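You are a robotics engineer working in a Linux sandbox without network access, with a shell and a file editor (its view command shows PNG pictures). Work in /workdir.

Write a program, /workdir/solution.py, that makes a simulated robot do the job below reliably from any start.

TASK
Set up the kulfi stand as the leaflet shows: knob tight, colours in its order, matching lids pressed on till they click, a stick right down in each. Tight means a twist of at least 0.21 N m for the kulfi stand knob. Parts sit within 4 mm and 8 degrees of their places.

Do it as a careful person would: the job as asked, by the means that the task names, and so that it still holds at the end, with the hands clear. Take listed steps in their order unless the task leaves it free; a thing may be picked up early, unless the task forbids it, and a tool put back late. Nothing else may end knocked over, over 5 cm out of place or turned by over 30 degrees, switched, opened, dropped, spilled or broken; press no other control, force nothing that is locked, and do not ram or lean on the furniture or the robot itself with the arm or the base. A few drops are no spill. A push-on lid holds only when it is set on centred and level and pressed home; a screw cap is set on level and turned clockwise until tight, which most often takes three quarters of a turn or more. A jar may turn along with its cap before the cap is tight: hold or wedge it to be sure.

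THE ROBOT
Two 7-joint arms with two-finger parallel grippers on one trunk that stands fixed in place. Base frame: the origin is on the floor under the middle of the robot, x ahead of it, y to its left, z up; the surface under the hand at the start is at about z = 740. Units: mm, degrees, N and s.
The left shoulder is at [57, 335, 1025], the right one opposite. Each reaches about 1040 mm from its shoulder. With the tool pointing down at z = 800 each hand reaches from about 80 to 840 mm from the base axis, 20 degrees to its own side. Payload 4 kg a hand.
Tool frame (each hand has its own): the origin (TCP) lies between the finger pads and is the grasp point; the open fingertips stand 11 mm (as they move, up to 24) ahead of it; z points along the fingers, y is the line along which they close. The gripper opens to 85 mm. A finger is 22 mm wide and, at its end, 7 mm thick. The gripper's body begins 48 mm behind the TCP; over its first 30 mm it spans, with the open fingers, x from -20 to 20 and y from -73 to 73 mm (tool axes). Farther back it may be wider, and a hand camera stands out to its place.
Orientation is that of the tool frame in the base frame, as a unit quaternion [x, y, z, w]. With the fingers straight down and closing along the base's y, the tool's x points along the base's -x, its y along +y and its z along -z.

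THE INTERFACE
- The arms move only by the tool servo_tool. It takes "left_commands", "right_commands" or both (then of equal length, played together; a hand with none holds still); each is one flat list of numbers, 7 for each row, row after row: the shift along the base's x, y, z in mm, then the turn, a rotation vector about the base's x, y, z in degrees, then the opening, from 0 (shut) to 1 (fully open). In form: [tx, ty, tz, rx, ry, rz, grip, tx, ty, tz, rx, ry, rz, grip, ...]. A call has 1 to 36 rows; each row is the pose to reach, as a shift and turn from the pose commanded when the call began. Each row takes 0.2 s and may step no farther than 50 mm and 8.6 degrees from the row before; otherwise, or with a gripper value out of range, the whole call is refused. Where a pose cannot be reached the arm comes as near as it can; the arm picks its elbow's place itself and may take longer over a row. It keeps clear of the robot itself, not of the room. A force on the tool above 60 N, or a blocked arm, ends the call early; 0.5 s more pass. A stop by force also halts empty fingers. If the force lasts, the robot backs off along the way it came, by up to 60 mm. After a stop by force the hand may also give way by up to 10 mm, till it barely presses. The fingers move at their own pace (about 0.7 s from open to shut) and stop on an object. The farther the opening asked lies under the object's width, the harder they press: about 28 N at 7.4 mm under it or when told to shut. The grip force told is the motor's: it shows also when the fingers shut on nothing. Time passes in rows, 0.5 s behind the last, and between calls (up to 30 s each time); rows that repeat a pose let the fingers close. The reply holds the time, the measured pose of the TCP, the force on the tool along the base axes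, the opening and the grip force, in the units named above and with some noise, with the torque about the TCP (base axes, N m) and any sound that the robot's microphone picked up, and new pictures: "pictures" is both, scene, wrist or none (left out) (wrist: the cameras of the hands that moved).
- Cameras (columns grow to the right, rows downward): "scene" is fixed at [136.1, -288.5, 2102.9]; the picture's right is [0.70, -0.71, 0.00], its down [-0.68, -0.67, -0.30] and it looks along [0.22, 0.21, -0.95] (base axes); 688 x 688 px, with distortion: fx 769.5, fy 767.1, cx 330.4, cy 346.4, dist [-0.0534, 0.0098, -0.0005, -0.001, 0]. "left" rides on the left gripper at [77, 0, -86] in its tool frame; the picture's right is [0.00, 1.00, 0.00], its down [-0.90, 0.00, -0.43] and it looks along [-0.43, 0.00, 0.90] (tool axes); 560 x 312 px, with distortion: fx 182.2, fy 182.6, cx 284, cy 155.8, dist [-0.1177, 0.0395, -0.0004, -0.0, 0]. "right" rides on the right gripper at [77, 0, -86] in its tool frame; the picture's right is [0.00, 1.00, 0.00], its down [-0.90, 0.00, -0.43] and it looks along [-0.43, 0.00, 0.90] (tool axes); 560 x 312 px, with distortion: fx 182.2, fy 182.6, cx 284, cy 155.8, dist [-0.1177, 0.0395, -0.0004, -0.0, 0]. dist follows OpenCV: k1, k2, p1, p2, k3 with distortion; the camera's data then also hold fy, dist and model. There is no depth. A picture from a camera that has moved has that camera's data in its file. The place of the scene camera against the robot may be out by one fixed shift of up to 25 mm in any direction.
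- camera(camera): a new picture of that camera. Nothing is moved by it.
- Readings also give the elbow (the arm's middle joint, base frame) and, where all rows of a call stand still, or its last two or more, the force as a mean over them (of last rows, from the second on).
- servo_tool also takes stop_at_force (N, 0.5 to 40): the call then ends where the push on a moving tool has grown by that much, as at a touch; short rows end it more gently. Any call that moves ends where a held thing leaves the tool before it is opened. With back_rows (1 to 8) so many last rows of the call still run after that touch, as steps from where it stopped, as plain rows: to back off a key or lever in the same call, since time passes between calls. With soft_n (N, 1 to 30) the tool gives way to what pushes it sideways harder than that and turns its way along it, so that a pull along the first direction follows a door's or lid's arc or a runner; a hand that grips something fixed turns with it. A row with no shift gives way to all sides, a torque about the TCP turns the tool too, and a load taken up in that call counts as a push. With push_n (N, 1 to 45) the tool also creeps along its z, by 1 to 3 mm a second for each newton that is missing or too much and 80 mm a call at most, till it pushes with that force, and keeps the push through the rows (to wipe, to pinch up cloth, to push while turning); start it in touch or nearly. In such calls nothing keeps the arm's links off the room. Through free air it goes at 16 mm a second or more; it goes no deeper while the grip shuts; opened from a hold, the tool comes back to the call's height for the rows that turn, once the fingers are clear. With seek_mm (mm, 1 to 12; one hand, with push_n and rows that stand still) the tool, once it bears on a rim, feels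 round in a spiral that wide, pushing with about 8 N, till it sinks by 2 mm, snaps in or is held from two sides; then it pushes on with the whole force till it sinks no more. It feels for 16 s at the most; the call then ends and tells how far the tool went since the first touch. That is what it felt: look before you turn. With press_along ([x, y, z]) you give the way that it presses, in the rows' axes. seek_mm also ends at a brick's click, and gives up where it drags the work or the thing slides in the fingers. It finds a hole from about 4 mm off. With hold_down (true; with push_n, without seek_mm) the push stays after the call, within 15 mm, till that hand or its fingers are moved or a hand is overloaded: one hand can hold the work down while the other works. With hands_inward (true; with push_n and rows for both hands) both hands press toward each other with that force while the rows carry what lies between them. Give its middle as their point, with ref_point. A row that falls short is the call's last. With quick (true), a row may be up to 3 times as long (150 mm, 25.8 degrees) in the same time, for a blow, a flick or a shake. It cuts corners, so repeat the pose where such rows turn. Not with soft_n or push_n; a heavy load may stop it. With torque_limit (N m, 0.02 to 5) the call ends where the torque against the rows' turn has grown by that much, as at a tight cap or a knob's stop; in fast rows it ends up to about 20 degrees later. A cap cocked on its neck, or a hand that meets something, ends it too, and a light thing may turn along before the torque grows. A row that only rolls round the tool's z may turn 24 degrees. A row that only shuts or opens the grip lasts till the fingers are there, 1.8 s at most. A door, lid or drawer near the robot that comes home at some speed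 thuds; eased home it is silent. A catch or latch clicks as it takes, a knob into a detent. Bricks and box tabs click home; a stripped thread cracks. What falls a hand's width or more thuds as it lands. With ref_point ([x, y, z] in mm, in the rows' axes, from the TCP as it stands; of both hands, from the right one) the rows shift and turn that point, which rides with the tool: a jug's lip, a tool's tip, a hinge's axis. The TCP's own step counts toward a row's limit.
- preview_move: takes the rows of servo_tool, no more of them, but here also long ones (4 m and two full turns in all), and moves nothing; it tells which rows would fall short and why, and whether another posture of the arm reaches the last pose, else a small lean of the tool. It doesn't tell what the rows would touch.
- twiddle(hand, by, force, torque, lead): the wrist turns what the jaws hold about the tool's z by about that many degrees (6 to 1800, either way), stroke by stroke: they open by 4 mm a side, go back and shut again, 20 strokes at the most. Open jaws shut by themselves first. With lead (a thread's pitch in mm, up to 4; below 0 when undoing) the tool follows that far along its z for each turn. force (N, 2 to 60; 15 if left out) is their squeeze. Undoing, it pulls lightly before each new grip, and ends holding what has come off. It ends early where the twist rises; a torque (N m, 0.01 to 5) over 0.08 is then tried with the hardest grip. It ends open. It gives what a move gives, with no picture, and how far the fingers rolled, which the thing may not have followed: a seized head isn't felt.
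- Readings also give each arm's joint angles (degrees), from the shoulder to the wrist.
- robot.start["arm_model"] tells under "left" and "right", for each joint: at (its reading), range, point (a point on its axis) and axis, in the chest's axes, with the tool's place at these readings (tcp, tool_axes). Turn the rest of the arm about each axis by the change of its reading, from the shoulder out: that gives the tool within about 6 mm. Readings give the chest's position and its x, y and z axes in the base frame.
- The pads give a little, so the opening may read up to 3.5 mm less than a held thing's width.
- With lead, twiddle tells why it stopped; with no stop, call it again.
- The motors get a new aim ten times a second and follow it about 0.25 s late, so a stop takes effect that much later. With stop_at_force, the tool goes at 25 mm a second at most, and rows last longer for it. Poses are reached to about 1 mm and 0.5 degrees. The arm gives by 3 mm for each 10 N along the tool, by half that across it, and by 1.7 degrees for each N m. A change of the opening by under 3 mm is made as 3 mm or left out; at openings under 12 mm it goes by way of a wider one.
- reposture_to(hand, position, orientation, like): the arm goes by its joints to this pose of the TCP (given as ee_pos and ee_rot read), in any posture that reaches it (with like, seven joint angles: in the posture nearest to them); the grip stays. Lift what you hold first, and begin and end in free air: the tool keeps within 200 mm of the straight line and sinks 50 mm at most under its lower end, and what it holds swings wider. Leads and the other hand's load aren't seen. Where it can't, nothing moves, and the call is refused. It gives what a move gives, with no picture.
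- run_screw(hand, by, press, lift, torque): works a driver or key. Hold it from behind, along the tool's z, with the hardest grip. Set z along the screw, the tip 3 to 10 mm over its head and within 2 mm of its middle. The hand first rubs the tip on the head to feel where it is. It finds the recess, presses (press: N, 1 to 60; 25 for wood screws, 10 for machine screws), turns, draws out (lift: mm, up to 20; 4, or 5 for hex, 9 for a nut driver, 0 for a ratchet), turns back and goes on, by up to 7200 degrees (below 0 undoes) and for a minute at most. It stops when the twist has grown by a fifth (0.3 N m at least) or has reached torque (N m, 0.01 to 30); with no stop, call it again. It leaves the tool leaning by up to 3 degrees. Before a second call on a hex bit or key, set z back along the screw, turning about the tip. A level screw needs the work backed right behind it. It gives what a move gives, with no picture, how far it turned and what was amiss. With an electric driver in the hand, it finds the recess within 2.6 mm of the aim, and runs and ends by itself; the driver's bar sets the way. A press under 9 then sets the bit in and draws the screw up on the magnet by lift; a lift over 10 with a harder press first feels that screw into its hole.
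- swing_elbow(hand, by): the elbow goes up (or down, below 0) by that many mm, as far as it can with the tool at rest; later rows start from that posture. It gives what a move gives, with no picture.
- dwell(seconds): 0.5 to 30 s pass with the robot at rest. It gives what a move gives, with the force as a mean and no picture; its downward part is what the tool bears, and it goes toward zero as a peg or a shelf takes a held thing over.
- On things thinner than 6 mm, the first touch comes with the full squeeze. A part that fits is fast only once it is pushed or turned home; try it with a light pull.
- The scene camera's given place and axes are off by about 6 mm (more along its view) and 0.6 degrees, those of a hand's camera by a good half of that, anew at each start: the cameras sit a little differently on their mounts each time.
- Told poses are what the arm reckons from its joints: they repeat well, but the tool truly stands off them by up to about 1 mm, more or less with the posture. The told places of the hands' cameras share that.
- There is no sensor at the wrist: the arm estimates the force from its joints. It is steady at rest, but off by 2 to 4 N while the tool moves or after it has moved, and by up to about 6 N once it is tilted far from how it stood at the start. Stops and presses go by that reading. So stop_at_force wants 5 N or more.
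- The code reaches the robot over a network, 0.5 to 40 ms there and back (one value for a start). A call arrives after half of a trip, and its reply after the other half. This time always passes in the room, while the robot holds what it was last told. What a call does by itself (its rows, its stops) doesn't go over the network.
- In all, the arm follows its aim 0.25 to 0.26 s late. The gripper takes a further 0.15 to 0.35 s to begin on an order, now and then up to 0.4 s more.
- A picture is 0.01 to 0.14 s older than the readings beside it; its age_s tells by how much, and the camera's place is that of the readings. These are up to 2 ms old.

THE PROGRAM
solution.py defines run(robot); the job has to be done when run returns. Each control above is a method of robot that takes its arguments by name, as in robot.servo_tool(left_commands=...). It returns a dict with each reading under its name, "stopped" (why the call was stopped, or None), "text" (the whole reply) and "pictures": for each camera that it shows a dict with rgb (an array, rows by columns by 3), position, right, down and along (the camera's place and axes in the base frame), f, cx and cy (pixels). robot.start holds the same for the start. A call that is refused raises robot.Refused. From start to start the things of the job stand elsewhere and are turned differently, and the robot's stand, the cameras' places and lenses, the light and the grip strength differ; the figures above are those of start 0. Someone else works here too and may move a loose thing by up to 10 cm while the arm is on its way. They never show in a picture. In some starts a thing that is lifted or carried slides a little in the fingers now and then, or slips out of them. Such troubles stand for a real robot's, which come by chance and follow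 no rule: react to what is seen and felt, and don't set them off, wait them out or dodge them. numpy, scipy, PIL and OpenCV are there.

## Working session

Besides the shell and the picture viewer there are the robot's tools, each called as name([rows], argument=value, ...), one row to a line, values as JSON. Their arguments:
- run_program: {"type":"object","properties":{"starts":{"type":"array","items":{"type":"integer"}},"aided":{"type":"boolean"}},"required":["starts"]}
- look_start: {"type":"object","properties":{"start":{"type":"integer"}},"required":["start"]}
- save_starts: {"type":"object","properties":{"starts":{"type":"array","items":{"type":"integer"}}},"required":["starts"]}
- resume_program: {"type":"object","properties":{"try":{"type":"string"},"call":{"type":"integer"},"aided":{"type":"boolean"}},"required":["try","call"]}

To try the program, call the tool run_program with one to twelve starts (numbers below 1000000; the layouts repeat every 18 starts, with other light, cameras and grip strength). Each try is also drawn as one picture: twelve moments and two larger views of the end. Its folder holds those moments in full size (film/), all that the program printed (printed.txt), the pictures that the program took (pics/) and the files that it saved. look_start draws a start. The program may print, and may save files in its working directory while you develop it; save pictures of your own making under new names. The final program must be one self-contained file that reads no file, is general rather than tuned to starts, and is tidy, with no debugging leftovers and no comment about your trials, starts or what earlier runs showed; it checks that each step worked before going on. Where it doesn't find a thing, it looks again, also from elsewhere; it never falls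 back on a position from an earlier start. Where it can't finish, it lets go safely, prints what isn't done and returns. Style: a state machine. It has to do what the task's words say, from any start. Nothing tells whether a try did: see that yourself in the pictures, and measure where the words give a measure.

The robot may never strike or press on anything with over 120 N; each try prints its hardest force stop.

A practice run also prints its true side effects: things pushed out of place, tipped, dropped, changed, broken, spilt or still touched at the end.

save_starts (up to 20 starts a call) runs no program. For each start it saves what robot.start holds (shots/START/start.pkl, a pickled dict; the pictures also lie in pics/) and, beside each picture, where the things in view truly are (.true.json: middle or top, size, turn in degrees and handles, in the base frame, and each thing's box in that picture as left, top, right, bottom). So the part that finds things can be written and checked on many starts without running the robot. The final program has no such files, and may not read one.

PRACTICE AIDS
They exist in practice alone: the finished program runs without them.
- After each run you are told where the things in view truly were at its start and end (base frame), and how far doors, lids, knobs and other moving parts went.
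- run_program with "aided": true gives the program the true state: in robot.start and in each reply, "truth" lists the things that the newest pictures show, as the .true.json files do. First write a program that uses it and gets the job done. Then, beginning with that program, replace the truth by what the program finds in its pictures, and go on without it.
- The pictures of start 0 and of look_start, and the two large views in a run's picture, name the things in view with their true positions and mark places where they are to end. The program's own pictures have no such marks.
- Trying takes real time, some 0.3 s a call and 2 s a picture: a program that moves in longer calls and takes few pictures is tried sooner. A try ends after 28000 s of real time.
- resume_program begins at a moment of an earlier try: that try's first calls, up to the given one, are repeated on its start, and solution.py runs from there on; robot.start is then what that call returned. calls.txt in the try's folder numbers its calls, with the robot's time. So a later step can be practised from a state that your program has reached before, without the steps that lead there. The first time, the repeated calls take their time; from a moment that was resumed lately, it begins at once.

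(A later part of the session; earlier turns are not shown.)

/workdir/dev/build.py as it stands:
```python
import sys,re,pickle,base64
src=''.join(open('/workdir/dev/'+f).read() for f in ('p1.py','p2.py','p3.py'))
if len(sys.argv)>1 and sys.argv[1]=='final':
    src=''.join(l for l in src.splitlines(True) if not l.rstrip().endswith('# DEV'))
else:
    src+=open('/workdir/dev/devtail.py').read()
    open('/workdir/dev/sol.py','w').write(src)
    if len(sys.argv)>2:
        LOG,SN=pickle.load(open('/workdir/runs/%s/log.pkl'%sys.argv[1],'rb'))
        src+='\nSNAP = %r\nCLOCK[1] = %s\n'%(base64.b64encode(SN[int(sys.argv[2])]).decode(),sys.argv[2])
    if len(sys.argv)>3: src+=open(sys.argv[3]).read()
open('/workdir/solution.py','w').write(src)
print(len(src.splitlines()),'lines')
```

```bash
cd /workdir/dev; sed -n 470,920p p3.py
```

```text
        ahead = self.table.stand.foot[0] - 140 if self.table.stand else 420
        shift = (0, -40, 30)[(self.entries[State.SURVEY] - 1) % 3]
        views = []
        for hand in self.hands:
            self.use(hand)
            for aside in (330 - 2 * shift, 60 - shift):
                self.travel(Pose(np.array([ahead + shift, aside * hand.side, 1080]), 0, 20))
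                views.append(hand.view())
            if hand not in self.stand_for:
                self.calibrate(views[-1])
        return views

    def calibrate(self, view):
        """Corrects the working hand's camera on the bare stand, seen from four sides."""
        hand = self.hand
        foot = find_discs([view], grid(np.array([550, 0, TABLE]), 250, 250, 5)).get(STAND)
        if foot is None:
            raise Trouble('the stand is not in sight')
        views = [view]
        for swing, back in ((-95 * hand.side, 30), (0, 70), (95 * hand.side, 30)):
            heading = hand.azimuth(foot) + swing
            self.travel(Pose(foot + 175 * UP - back * bearing(heading), heading))
            views.append(hand.view())
        fit = fit_outline(views, hull_points(STAND.profile), 'light', foot, shift=(20, 20, 1), reach=8, camera=hand.camera)
        note('calibrate', hand.name, fit.support, fit.growth, fit.place, hand.camera.correction)  # DEV
        if fit.support < 0.8:
            hand.camera.correct(np.zeros(6))
            raise Trouble('the stand did not keep its place')
        foot = fit.place * (1, 1, 0) + TABLE * UP
        self.stand_for[hand] = Thing(STAND, 'light', foot, wrap(pattern_yaw(views, foot, STAND_RINGS) - 30, 60) + 30)
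        self.table.stand = replace(self.stand_for[hand])

    def align_scene(self, scene, views):
        """Corrects the scene camera on the stand and the plate, as the hands see them."""
        places = grid(self.table.stand.foot + (0, 100, 0), 300, 450, 5)
        discs = [(pictures, find_discs(pictures, places)) for pictures in ([scene], views)]
        if all(len(feet) == 2 for _, feet in discs):
            align(scene, *([fit_outline(pictures, hull_points(kind.profile), 'light', feet[kind]).place
                            for kind in (STAND, PLATE)] for pictures, feet in discs))

    def look_closely(self, place):
        """Three pictures of a place, from different sides."""
        self.use(self.hands[int(place[1] > 0)])
        hand, views = self.hand, []
        poses = hand.vantage(place, *map(np.ravel, np.meshgrid(HEADINGS, (-10, 10, 25))), 250)
        eyes = poses.carry(hand.camera.place[None])[:, 0]
        costs = self.awkwardness(hand, poses, hand.opening, self.table.posts()) + (25 - poses.lean) / 20
        for _ in range(3):
            hand.follow(*self.route(self.easiest_pose(poses, costs), hand.opening))
            if hand.reply['stopped']:
                raise Trouble('the hand was stopped on its way')
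            views.append(hand.view())
            costs += 8 * np.exp(-(level_distance(eyes, views[-1].eye) / 100) ** 2)
        return views

    def track_down(self, thing):
        """Looks for a lost thing where it may be; tells whether it is found."""
        least = {KNOB: 0.4, STICK: 0.55}.get(thing.kind, 0.5)
        best = (least, None, None)
        for place in self.table.guesses(thing, self.overview):
            found = self.table.make_out(thing, self.look_closely(place), place)
            if 0.8 > found[0] > least - 0.1 and np.linalg.norm(found[1] - place) > 45:
                found = self.table.make_out(thing, self.look_closely(found[1]), found[1])
            best = max(best, found, key=lambda entry: entry[0])
            if best[0] > least + 0.1:
                break
        if best[1] is None:
            print(f'a {thing.kind.name} is not in sight')
            return False
        self.table.enter(thing, *best[1:])
        note('FOUND', thing.kind.name, thing.look, thing.lie.name, 'match', best[0], 'middle', thing.middle, 'yaw', thing.yaw, 'tilt', thing.tilt, truth_near(thing))  # DEV
        return True

    # Taking

    def sight(self, thing, heading, lean):
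        """Finds the thing anew from above, and from nearer; tells whether the plan for it still holds."""
        hand, poise = self.hand, thing.kind.bite + 22
        moved = self.table.locate_round(thing, hand.view(), 120)
        if moved is None:
            self.travel(hand.vantage(thing.foot, heading, lean, 330))
            if self.table.locate_round(thing, hand.view(), 160) is None:
                thing.lie = Lie.LOST
                raise Trouble(f'the {thing.kind.name} is not where it was')
            self.travel(thing.grasp(heading, lean).raised(poise))
            moved = self.table.locate_round(thing, hand.view(), 8) or 0
        if moved < 10 and hand.place[2] > thing.grasp(heading, lean).place[2] + poise + 15:
            hand.follow(thing.grasp(heading, lean).raised(poise))
            moved = self.table.locate_round(thing, hand.view(), 120) or 0
        return moved < 10

    def grasp(self, thing, heading, lean):
        """Lowers the fingers round the thing and shuts them; tells whether they have it."""
        hand, kind, opening = self.hand, thing.kind, self.hand.opening
        goal = thing.grasp(heading, lean)
        hand.follow(goal.at_least(hand.place[2]))
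        by_touch = 5 if kind is STICK and thing.lie is Lie.ASTRAY else 0
        left = hand.feel_down(goal.raised(-by_touch), slack=1.5 + 1.5 * by_touch) - by_touch
        note('grasp', 'left', left, 'err', hand.place - goal.place)  # DEV
        if left < 4 and level_distance(goal.place, hand.place) < 4:
            hand.grip(0)
            note('shut', hand.width, hand.reading('gripper_force'), hand.place - goal.place)  # DEV
            if -3.5 < hand.width - kind.width < 3 and hand.width > 3:
                hand.hold, hand.clicked = Hold.taken(thing, replace(goal, place=hand.place)), False
                thing.lie = Lie.HELD
                return True
            hand.grip(opening)
        hand.follow(hand.pose.raised(kind.bite + 22))
        return False

    def lift(self):
        """Raises what was taken; near the table's edge on a slope toward its middle, where there is room."""
        hand, posts = self.hand, self.table.posts()
        low, points = hand.pose.raised(10), hand.points(0)
        top = low.at_least(self.clear_height(low, low, 0))
        run = np.clip(self.table.stand.foot[0] - 50 - low.place[0], 0, 120)
        slopes = (replace(top, place=top.place + share * run * bearing(angle))
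                  for share in (1, 0.5) for angle in (0, 20, -20, 40, -40, 60, -60))
        gap = clearance(low.carry(points), posts, 8) - 1
        top = next((goal for goal in slopes if hand.strain(goal) < 3
                    and clearance(low.toward(goal, np.linspace(0, 1, 25)).carry(points), posts, 8).min() > gap), top)
        note('lift', top.place - low.place)  # DEV
        if not hand.follow(low, top, stride=35):
            raise Trouble('the hand was stopped as it rose')

    # Setting

    def measure_hold(self, least=0.0):
        """Looks how the thing sits in the fingers, and notes a slide of at least so much; gives the view past it."""
        hand, hold, view = self.hand, self.hand.hold, self.hand.view()
        kind, turn = hold.thing.kind, hand.turn * hold.turn
        if kind in (PLATE, MOULD, LID):
            pinch = hand.carry(hold.foot + kind.pinch * hold.axis)
            slides = [-depth * hold.axis for depth in np.arange(0, kind.bite, 4)] + [(4, 0, 0), (-4, 0, 0)]
            fits = [fit_outline([view], hull_points(kind.profile) - kind.pinch * UP, hold.thing.look,
                                pinch + hand.turn.apply(slide), turn, shift=(1.5, 0.3, 1.5), tilt=(0.4, 1.5, 0), frame=hand.turn)
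                    for slide in slides]
            fit = max(fits, key=lambda fit: fit.support + 0.12 * (fit is fits[0]))
            foot = fit.place - fit.turn.apply(kind.pinch * UP)
            note('hold', kind.name, least, 'sups', [round(float(f.support), 2) for f in fits], 'g', fit.growth, 'shift', hand.turn.inv().apply(fit.place - pinch), 'tilt', hand.turn.inv().apply((fit.turn * turn.inv()).as_rotvec(degrees=True)), 'w', hand.width)  # DEV
            if fit.support > 0.5 and np.linalg.norm(foot - hand.carry(hold.foot)) >= least:
                if kind is PLATE:
                    yaw = pattern_yaw([view], foot, ((foot[2] + kind.height, HOLE_RADIUS),))
                    fit.turn = yawed(yaw - fit.turn.as_euler('ZYX', degrees=True)[0]) * fit.turn
                hand.hold = Hold(hold.thing, hand.turn.inv().apply(foot - hand.place), hand.turn.inv() * fit.turn)
        return hand.past_load(view)

    def measure_tip(self, heading):
        """Holds the stick against the bare table, and looks where its two ends are."""
        hand, hold = self.hand, self.hand.hold
        lean = max(hold.lean, 0)
        sight = attitude(heading, lean).apply(hold.foot - hand.camera.place)
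        midway = (hand.place + self.table.stand.foot) / 2 * (1, 1, 0) + (OVER_ALL + 50) * UP
        spots = grid(midway, 160, 160, 20)
        rays = spots[:, None] + np.linspace(0, 160, 17)[:, None] * sight / -sight[2]
        poses = Pose(spots - attitude(heading, lean).apply(hold.foot), heading, lean)
        costs = (level_distance(spots, midway) / 10 - clearance(rays, self.table.posts(), 35) + 2 * hand.strain(poses)
                 + np.maximum(self.table.stand.foot[0] - 150 - rays[:, -1, 0], 0))
        self.travel(self.easiest_pose(poses, costs / 2))
        view, pinch = hand.view(), hold.foot + STICK.pinch * hold.axis
        slide = hand.read_slide(view) - hold.slide
        if abs(slide) > 2.5:
            hold.foot = hold.foot - slide * hold.axis
        pixel = find_tip(view, *hand.carry([pinch, hold.foot]))
        if pixel is not None:
            edge = view.onto_plane(pixel, hand.carry(hold.foot), hand.turn.apply(hold.axis))[0]
            tip = hand.turn.inv().apply(edge - hand.place) - STICK.radius * np.cross(hold.axis, (0, 1, 0))
            hand.hold = replace(hold, foot=tip, turn=Rotation.align_vectors([pinch - tip], [hold.axis])[0] * hold.turn)
        note('tip', 'base', hold.slide, 'slide', slide, 'NOT SEEN' if pixel is None else hand.hold.foot - hold.foot, 'world', hand.carry(hand.hold.foot), truth_near(Thing(STICK, '', hand.carry(hand.hold.foot))))  # DEV

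    def find_seat(self, heading):
        """Carries the held part to the stand, and looks for what it is set on; gives where its foot belongs."""
        hand, table, (kind, slot) = self.hand, self.table, self.step
        for distance in (200, 200, 300, 200):
            aim = table.seat(kind, slot) + (kind.entry - kind.seat) * UP
            if kind is PLATE:       # it is so wide that the camera has to look past it
                aside = bearing(heading + 90)
                aim = table.stand.foot + math.copysign(180, aside @ (hand.place - aim)) * aside + 50 * UP
            self.travel(hand.vantage(aim, heading, hand.hold.lean, distance))
            view = self.measure_hold()
            foot = table.locate_built(SUPPORT[kind], slot, view) if kind in SUPPORT else None
            if foot is not None:
                return foot + (kind.seat - SUPPORT[kind].seat) * UP
            if table.locate_stand([view]) < 10 and kind not in SUPPORT:
                if kind is PLATE and level_distance(table.stand.foot, self.stand_for[hand].foot) < 2.5:
                    table.stand = replace(self.stand_for[hand])
                return table.seat(kind, slot)
        raise Trouble(f'the place for the {kind.name} is not in sight')

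    def seat_pose(self, foot, heading):
        """The pose, near this heading, at which the held part stands on a foot; the plate with its holes in line."""
        hold = self.hand.hold
        if hold.thing.kind is PLATE:
            held_yaw = (attitude(heading, hold.lean) * hold.turn).as_euler('ZYX', degrees=True)[0]
            heading += wrap(self.table.stand.yaw - held_yaw, 60)
        return hold.pose_for(foot, heading)

    def set_down(self, foot, heading):
        """Lowers the held part onto its seat, feeling for the way in if need be; tells whether it got there."""
        hand, (kind, slot) = self.hand, self.step
        goal, poise = self.seat_pose(foot, heading), kind.entry - kind.seat + kind.bite + 6
        self.travel(goal.raised(poise))
        hand.follow(goal.raised(poise))
        view = self.measure_hold(least=1.5)
        lid = self.table.locate_built(LID, slot, view) if kind is STICK else None
        goal = self.seat_pose(foot if lid is None else lid + (STICK.seat - LID.seat) * UP, goal.heading)
        goal = spoil(self, goal)  # DEV
        if not hand.follow(goal.raised(poise)) or level_distance(hand.place, goal.place) > 4:
            self.misses.append((hand, goal))
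            return False
        left = hand.feel_down(goal.raised(-10), slack=12.5) - 10
        note('set down', kind.name, 'left', left, 'err', (hand.place - goal.place)[:2], 'F', hand.reading('ft_force'), hand.reply['stopped'] is not None)  # DEV
        if left > kind.slack and kind is not STICK:     # a stick would only swivel in the fingers
            hand.send(np.zeros((3, 7)), push_n=8, seek_mm=4, press_along=[0, 0, -1])
            note('seek', hand.place - goal.place, hand.reply['text'][-300:])  # DEV
            left = hand.feel_down(hand.pose.raised(goal.place[2] - 10 - hand.place[2]), slack=12.5) - 10
            note('after seek', left)  # DEV
        return -6 < left <= kind.slack or hand.clicked

    def find_built(self):
        """The foot of the mould or lid just set, seen from two sides if need be."""
        hand, (kind, slot) = self.hand, self.step
        foot = self.table.locate_built(kind, slot, hand.view())
        if foot is None:
            top = self.table.seat(kind, slot) + kind.height * UP
            ahead = hand.azimuth(top)
            self.travel(hand.vantage(top, ahead - math.copysign(50, hand.pose.heading - ahead), 0, 200))
            foot = self.table.locate_built(kind, slot, hand.view())
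        if foot is None:
            raise Trouble(f'the {kind.name} is not in its place')
        return foot

    def touch_top(self, top, opening, poise):
        """Sets the fingertips on something from so far above; gives by how much it is higher than this point."""
        hand = self.hand
        headings, leans = map(np.ravel, np.meshgrid(HEADINGS, (0, 10, 20, 30)))
        by_edge = (leans > 0) & (self.part.kind is LID)
        tips = np.outer(by_edge, (-11, 0, 0)) + tip_reach(opening) * UP
        poses = Pose(top - attitude(headings, leans).apply(tips), headings, leans)
        costs = self.awkwardness(hand, poses, opening, self.table.posts(step=self.step))
        goal = self.easiest_pose(poses, costs + (leans / 12) ** 2 + np.abs(headings - hand.pose.heading) / 100)
        self.travel(goal.raised(poise + 10), opening)
        hand.follow(goal.raised(poise))
        return hand.feel_down(goal.raised(-8), slack=11) - 8

    def stroke(self):
        """Presses the knob, so that the stand stays put, and turns it as far as the wrist goes; tells if it is tight."""
        hand, push, opening = self.hand, 10 * GIVE, KNOB.width + 10
        hand.grip(0)
        if abs(hand.width - KNOB.width) > 5:
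            hand.grip(opening)
            raise Trouble('the knob is not on the stud')
        hand.send([[0, 0, -push, 0, 0, 0, 0]])
        ahead, before, twists = hand.azimuth(hand.place), hand.twist, []
        turns = np.arange(12, max(hand.pose.heading - ahead + 135, 13), 12)
        stopped = hand.send([[0, 0, -THREAD_PITCH * turn / 360, 0, 0, -turn, 0] for turn in turns], torque_limit=0.35)['stopped']
        note('stroke', hand.pose.heading - ahead, hand.place, 'F', hand.reading('ft_force'), 'M', before, hand.twist, 'w', hand.width, bool(stopped))  # DEV
        if stopped:
            hand.send([[0, 0, -push, 0, 0, 0, 0]])
        if stopped or hand.twist - before > TIGHT:
            for _ in range(3):
                hand.send([[0, 0, 0, 0, 0, -turn, 0] for turn in (2, 4, 4)])
                twists.append(hand.twist)
        hand.grip(opening)
        if twists: note('nudges', twists, 'open', hand.twist)  # DEV
        tight = bool(twists) and np.mean(twists[1:]) - hand.twist > TIGHT
        back = 0 if tight else ahead + 130 - hand.pose.heading
        hand.send([[0, 0, push, 0, 0, turn, opening] for turn in np.linspace(0, back, 2 + int(abs(back) / 23))])
        return tight

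    def complete(self):
        self.table.loose.remove(self.part)
        self.table.done.add(self.step)
        self.entries.clear()
        self.misses.clear()
        return State.FETCH if self.table.open_steps() else State.DONE

    # The states

    def unfold(self):
        for hand in self.hands:
            hand.unfold()
        return State.SURVEY

    def survey(self):
        """Looks over the whole table: reads the leaflet, and takes or checks the stock."""
        table = self.table
        scene = View(self.robot.camera(camera='scene')['pictures']['scene'], self.scene_camera)
        views = self.look_round()
        if not table.order:
            orders = Counter(filter(None, map(read_leaflet, views + [scene])))
            note('leaflet', orders)  # DEV
            if not orders:
                raise Trouble('the leaflet is not legible')
            table.order = orders.most_common(1)[0][0]
        if table.loose:
            table.locate_stand(views)
        else:
            self.align_scene(scene, views)
        self.overview = views + [scene] * bool(self.scene_camera.correction.any())
        table.scene, table.first_scene = scene, table.first_scene or scene
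        table.leaflet = find_leaflet(self.overview, table.stand.foot)
        if not table.locate_rack(self.overview) and not table.rack:
            raise Trouble('the stick rack is not in sight')
        (table.check_stock if table.loose else table.take_stock)(self.overview)
        return State.HUNT

    def hunt(self):
        """Looks for the lost parts, the bulky ones first; a stick that was left in a lid is felt for."""
        lost = [thing for thing in self.table.loose if thing.lie is Lie.LOST]
        for thing in sorted(lost, key=lambda thing: (PLATE, MOULD, LID, KNOB, STICK).index(thing.kind)):
            placed = thing.kind is STICK and self.table.step_under(thing) or self.track_down(thing)
            if placed and self.table.step_under(thing):
                self.part, self.step, self.hand.clicked = thing, self.table.step_under(thing), False
                return FINISHING[thing.kind]
        if lost:
            self.park()
        return State.FETCH

    def fetch(self):
        """Takes a part for the next step of the leaflet, or one that has to go aside."""
        table = self.table
        kind = table.open_steps()[0][0]
        if kind is KNOB and not self.uncovered and table.covers_knob(unless_seen=self.searches > 0):
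            self.uncovered = True
            table.take_back((PLATE, None))
        things = ([thing for thing in table.loose if thing.lie is Lie.ASTRAY and thing.kind not in (kind, STICK)]
                  or [thing for thing in table.loose if thing.kind is kind and thing.known])
        self.searches = 0 if things else self.searches + 1
        if not things:
            return State.SET_ASIDE if self.searches < SEARCHES else State.GIVE_UP
        option = self.plan(things)
        thing, kind, heading, lean = option.thing, option.thing.kind, option.pose.heading, option.pose.lean
        self.travel(option.pose.raised(kind.bite + 22), max(kind.width + 14, 24))
        if thing.lie is Lie.READY and not self.sight(thing, heading, lean):
            return State.FETCH
        if not self.grasp(thing, heading, lean):
            again = any(level_distance(pose.place, option.pose.place) < 20 for _, pose in self.misses)
            self.misses.append((self.hand, option.pose))
            if thing.lie is Lie.READY and not again:
                return State.FETCH
            thing.lie = Lie.LOST
            raise Trouble(f'the {kind.name} could not be taken')
        self.part, self.step = thing, option.step
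        if kind is STICK:
            self.hand.hold.slide = self.hand.read_slide(self.hand.view())
        self.lift()
        return State.PLACE if option.step else State.SET_ASIDE

    def place(self):
        """Brings the held part onto its seat, and lets go of it."""
        hand, kind = self.hand, self.part.kind
        for _ in range(3):
            heading = self.easiest_pose(*self.seatings(hand, hand.hold, self.step, hand.pose.heading)).heading
            if kind is STICK:
                self.measure_tip(heading)
            if self.set_down(self.find_seat(heading), heading):
                break
        else:
            raise Trouble(f'the {kind.name} does not go into its place')
        if kind.push:
            hand.press(kind.push)
            note('press', hand.clicked, hand.place, hand.width)  # DEV
        hand.release(kind.width + 9)
        hand.follow(hand.pose.raised(kind.bite + 45))
        return FINISHING[kind]

    def check_plate(self):
        """Sees that the plate's holes stand over the stand's rings; else it is taken off again."""
        stand = self.table.stand
        turn = wrap(pattern_yaw([self.hand.view()], stand.foot, PLATE_HOLES) - stand.yaw, 60)
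        note('plate turn', turn)  # DEV
        if abs(turn) < 4:
            return self.complete()
        self.part.put(self.table.seat(*self.step) + PLATE.height / 2 * UP, UP, Lie.ASTRAY)
        return State.FETCH

    def tighten(self):
        """Turns the knob clockwise, stroke by stroke, till its twist is felt."""
        hand = self.hand
        seated = Thing(KNOB, 'dark', self.table.seat(*self.step))
        goal = seated.grasp(hand.azimuth(seated.foot) + 130, 0)
        self.travel(goal, KNOB.width + 14)
        if hand.feel_down(goal, slack=1.5) > 3 or not any(self.stroke() for _ in range(16)):
            raise Trouble('the knob does not come tight')
        hand.follow(hand.pose.raised(55))
        return self.complete()

    def check_mould(self):
        self.find_built()
        return self.complete()

    def press_lid(self):
        """Presses a lid that has not clicked yet with the fingertips, on both sides of its collar."""
        hand = self.hand
        if not hand.clicked:
            foot = self.find_built()
            left = self.touch_top(foot + LID.height * UP, 26, 14)
            for force in (24, 36):
                if not hand.clicked:
                    hand.press(force)
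            note('press home', hand.clicked, left)  # DEV
            hand.follow(hand.pose.raised(40))
            if not hand.clicked:
                self.part.put(foot + (LID.height / 2 + np.clip(left, 0, 6)) * UP, UP, Lie.ASTRAY)
                return State.FETCH
        return self.complete()

    def push_stick(self):
        """Pushes the stick down by its top, and feels that this stands at the right height."""
        hand, seat = self.hand, self.table.seat(*self.step)
        poise = max(self.part.foot[2] - seat[2], 0) + 12
        left = self.touch_top(self.part.middle * (1, 1, 0) + (seat[2] + STICK.height) * UP, 0, poise)
        note('push stick', left)  # DEV
        hand.follow(hand.pose.raised(poise + 25))
        if abs(left) > 4.5:
            self.part.foot = seat * (1, 1, 0) + TABLE * UP
            raise Trouble('the stick is not right down')
        return self.complete()

    def set_aside(self):
        """Sets what is held down on a free spot, as upright as it can be, and brings the arm back to rest."""
        hand = self.hand
        if hand.hold:
            goal = self.easiest_pose(*self.restings(hand, hand.hold))
            note('aside', hand.hold.thing.kind.name, goal, 'tilt', wrap(hand.hold.lean - goal.lean))  # DEV
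            self.travel(goal)
            hand.follow(goal.raised(25))
            left = hand.feel_down(goal.raised(-4), slack=8)
            note('aside left', left - 4)  # DEV
            hand.release(hand.hold.thing.kind.width + ROOM_TO_FALL)
            hand.follow(hand.pose.withdrawn(BACK_OFF))
            self.misses.append((hand, goal))
        self.park()
        return State.SURVEY

    def finish(self):
        try:
            self.set_aside()
        except (Trouble, self.robot.Refused) as trouble:
            print(f'clearing the hands: {trouble}')
        missing = [kind.name if slot is None else f'{kind.name} {slot + 1}' for kind, slot in self.table.open_steps()]
        print('not done: ' + ', '.join(missing) if missing else 'the kulfi stand is set up')


def run(robot):
    Job(robot).run()
```

```bash
cd /workdir/dev; cat devtail.py; cat x4.py; cat nt.sh; python build.py
```

```text
import pickle, time, traceback, io, base64
np.set_printoptions(precision=2, suppress=True, linewidth=250)
import resource
LOG, NOTES, CLOCK, LIVE = [], [], [0.0, 0], []


def note(*a):
    NOTES.append('%6.1f #%d ' % tuple(CLOCK) + ' '.join('%.2f' % x if isinstance(x, (float, np.floating)) else str(x) for x in a))
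    if LIVE: open('notes.txt', 'a').write(NOTES[-1] + '\n')


SNAPS, TRUTH, CAP = {}, [], [1900]


def truth_near(thing):
    c = [t for t in TRUTH if thing.kind.name in t['name']]
    if not c: return ''
    t = min(c, key=lambda t: np.linalg.norm(t['centre'] - thing.middle))
    return 'TRUE %s tilt %s d %s' % (t['centre'], t['tilt'], (thing.middle - t['centre']).round(1))


def spoil(job, goal):
    return goal


KINDS = {k.name: k for k in (STAND, PLATE, KNOB, MOULD, LID, STICK)}


class Pk(pickle.Pickler):
    def persistent_id(s, o):
        if isinstance(o, Logged): return 'robot'
        if isinstance(o, Kind): return o.name
        if isinstance(o, View): return 'view'
        if isinstance(o, type) and globals().get(o.__name__) is o and o.__module__ == __name__: return 'class ' + o.__name__


def snapshot(job, state):
    note('STATE', state.name, len(job.table.done), 'MB', resource.getrusage(0).ru_maxrss // 1024, 'cpu', time.process_time())
    f = io.BytesIO(); Pk(f).dump((dict(job.__dict__, overview=[]), state.name)); SNAPS[CLOCK[1]] = f.getvalue()


def resume(job, state):
    if not globals().get('SNAP'): return state
    class Up(pickle.Unpickler):
        def persistent_load(s, k):
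            return job.robot if k == 'robot' else None if k == 'view' else globals()[k[6:]] if k.startswith('class ') else KINDS[k]
    d, name = Up(io.BytesIO(base64.b64decode(SNAP))).load()
    job.__dict__.update(d)
    return State[name]


class Logged:
    def __init__(s, robot):
        s.robot, s.start, s.Refused = robot, robot.start, robot.Refused
        LOG.append(('start', {}, s.strip(robot.start)))

    def strip(s, r):
        r = dict(r)
        r['pictures'] = {c: {k: v for k, v in p.items() if k != 'rgb'} for c, p in (r.get('pictures') or {}).items()}
        return r

    def __getattr__(s, name):
        def call(**kw):
            CLOCK[1] += 1
            if CLOCK[0] > CAP[0]: raise TimeoutError
            try:
                r = getattr(s.robot, name)(**kw)
            except s.Refused as e:
                LOG.append((name, kw, str(e))); note('REFUSED', e); raise
            LOG.append((name, kw, s.strip(r)))
            if r.get('truth'): TRUTH[:] = r['truth']
            if name == 'preview_move':
                if 'fall short' in r['text']: note('  PREVIEW', r['text'][:260].replace('\n', ' '))
                return r
            CLOCK[0] = r.get('time', CLOCK[0])
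            odd = {k: v for k, v in r.items() if not k.startswith(('left_', 'right_', 'chest', 'pictures', 'text', 'time', 'stopped', 'truth', 'taken')) and 'joints allow' not in k}
            if odd: note('  !', str(odd)[:200])
            if r.get('stopped') and 'as much as was asked' not in r['stopped'] and 'amount asked' not in r['stopped']: note('  STOP', r['stopped'][:200])
            return r
        return call


def run(robot):
    shown = print
    LIVE.append(1)
    def both(*a):
        note('PRINT', *a); shown('%.0f' % CLOCK[0], *a)
    globals()['print'] = both
    try:
        Job(Logged(robot)).run()
    except Exception:
        note(traceback.format_exc()); shown(traceback.format_exc()[-700:])
    finally:
        globals()['print'] = shown
        if not globals().get('REPLAYING'):
            pickle.dump((LOG, SNAPS), open('log.pkl', 'wb'))


ODDS = {'plate': 0.15, 'knob': 0.6, 'mould': 0.12, 'lid': 0.33, 'stick': 0.35}
TRIED, ARMED, RNG = set(), [], []
CAP[0] = 1650
_lift, _send = Job.lift, Hand.send


def lift(self):
    _lift(self)
    if not RNG: RNG.append(np.random.default_rng(int(self.robot.start['pictures']['scene']['rgb'].astype(int).sum()) % 100000))
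    rng, hand, n = RNG[0], self.hand, len(self.table.done)
    kind = hand.hold.thing.kind
    ARMED.clear()
    if n in TRIED: return
    TRIED.add(n)
    if rng.random() > ODDS[kind.name]: return
    if kind in (LID, KNOB) and rng.random() < 0.7:
        goal = replace(hand.pose, lean=float(rng.uniform(40, 80)))
        if hand.strain(goal) < 6:
            hand.follow(goal)
            note('INJECT tilted drop', kind.name, goal)
            hand.release(kind.width + 14)
            raise Trouble('injected drop')
    ARMED.append(rng.uniform(0, 0.6))


def send(self, rows, **options):
    if ARMED and self.hold:
        share, kind = ARMED.pop(), self.hold.thing.kind
        rows = np.array(rows, float)
        k = int(share * len(rows))
        rows = rows[:k + 3]
        rows[k:, 6] = max(kind.width + 14, 24)
        _send(self, rows, **options)
        note('INJECT drop', kind.name, 'row', k, self.place)
        self.release(kind.width + 14)
        raise Trouble('injected drop')
    return _send(self, rows, **options)


Job.lift, Hand.send = lift, send
_stroke, STROKES = Job.stroke, []
def stroke(self):
    STROKES.append(1)
    return _stroke(self) or len(STROKES) >= 1
Job.stroke = stroke
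#!/bin/bash
# nt.sh RUN PATTERN [width]
grep -E "$2" /workdir/runs/$1/notes.txt | grep -v "injected drop" | sed 's/np.float64//g; s/Pose(place=array//; s/\.00//g; s/  */ /g; s/heading/h/; s/from.*holdlean/hl/; s/\(\.[0-9]\)[0-9]*/\1/g; s/stopped in row [0-9]* //; s/; the commanded pose.*//' | cut -c1-${3:-150}
2042 lines
```

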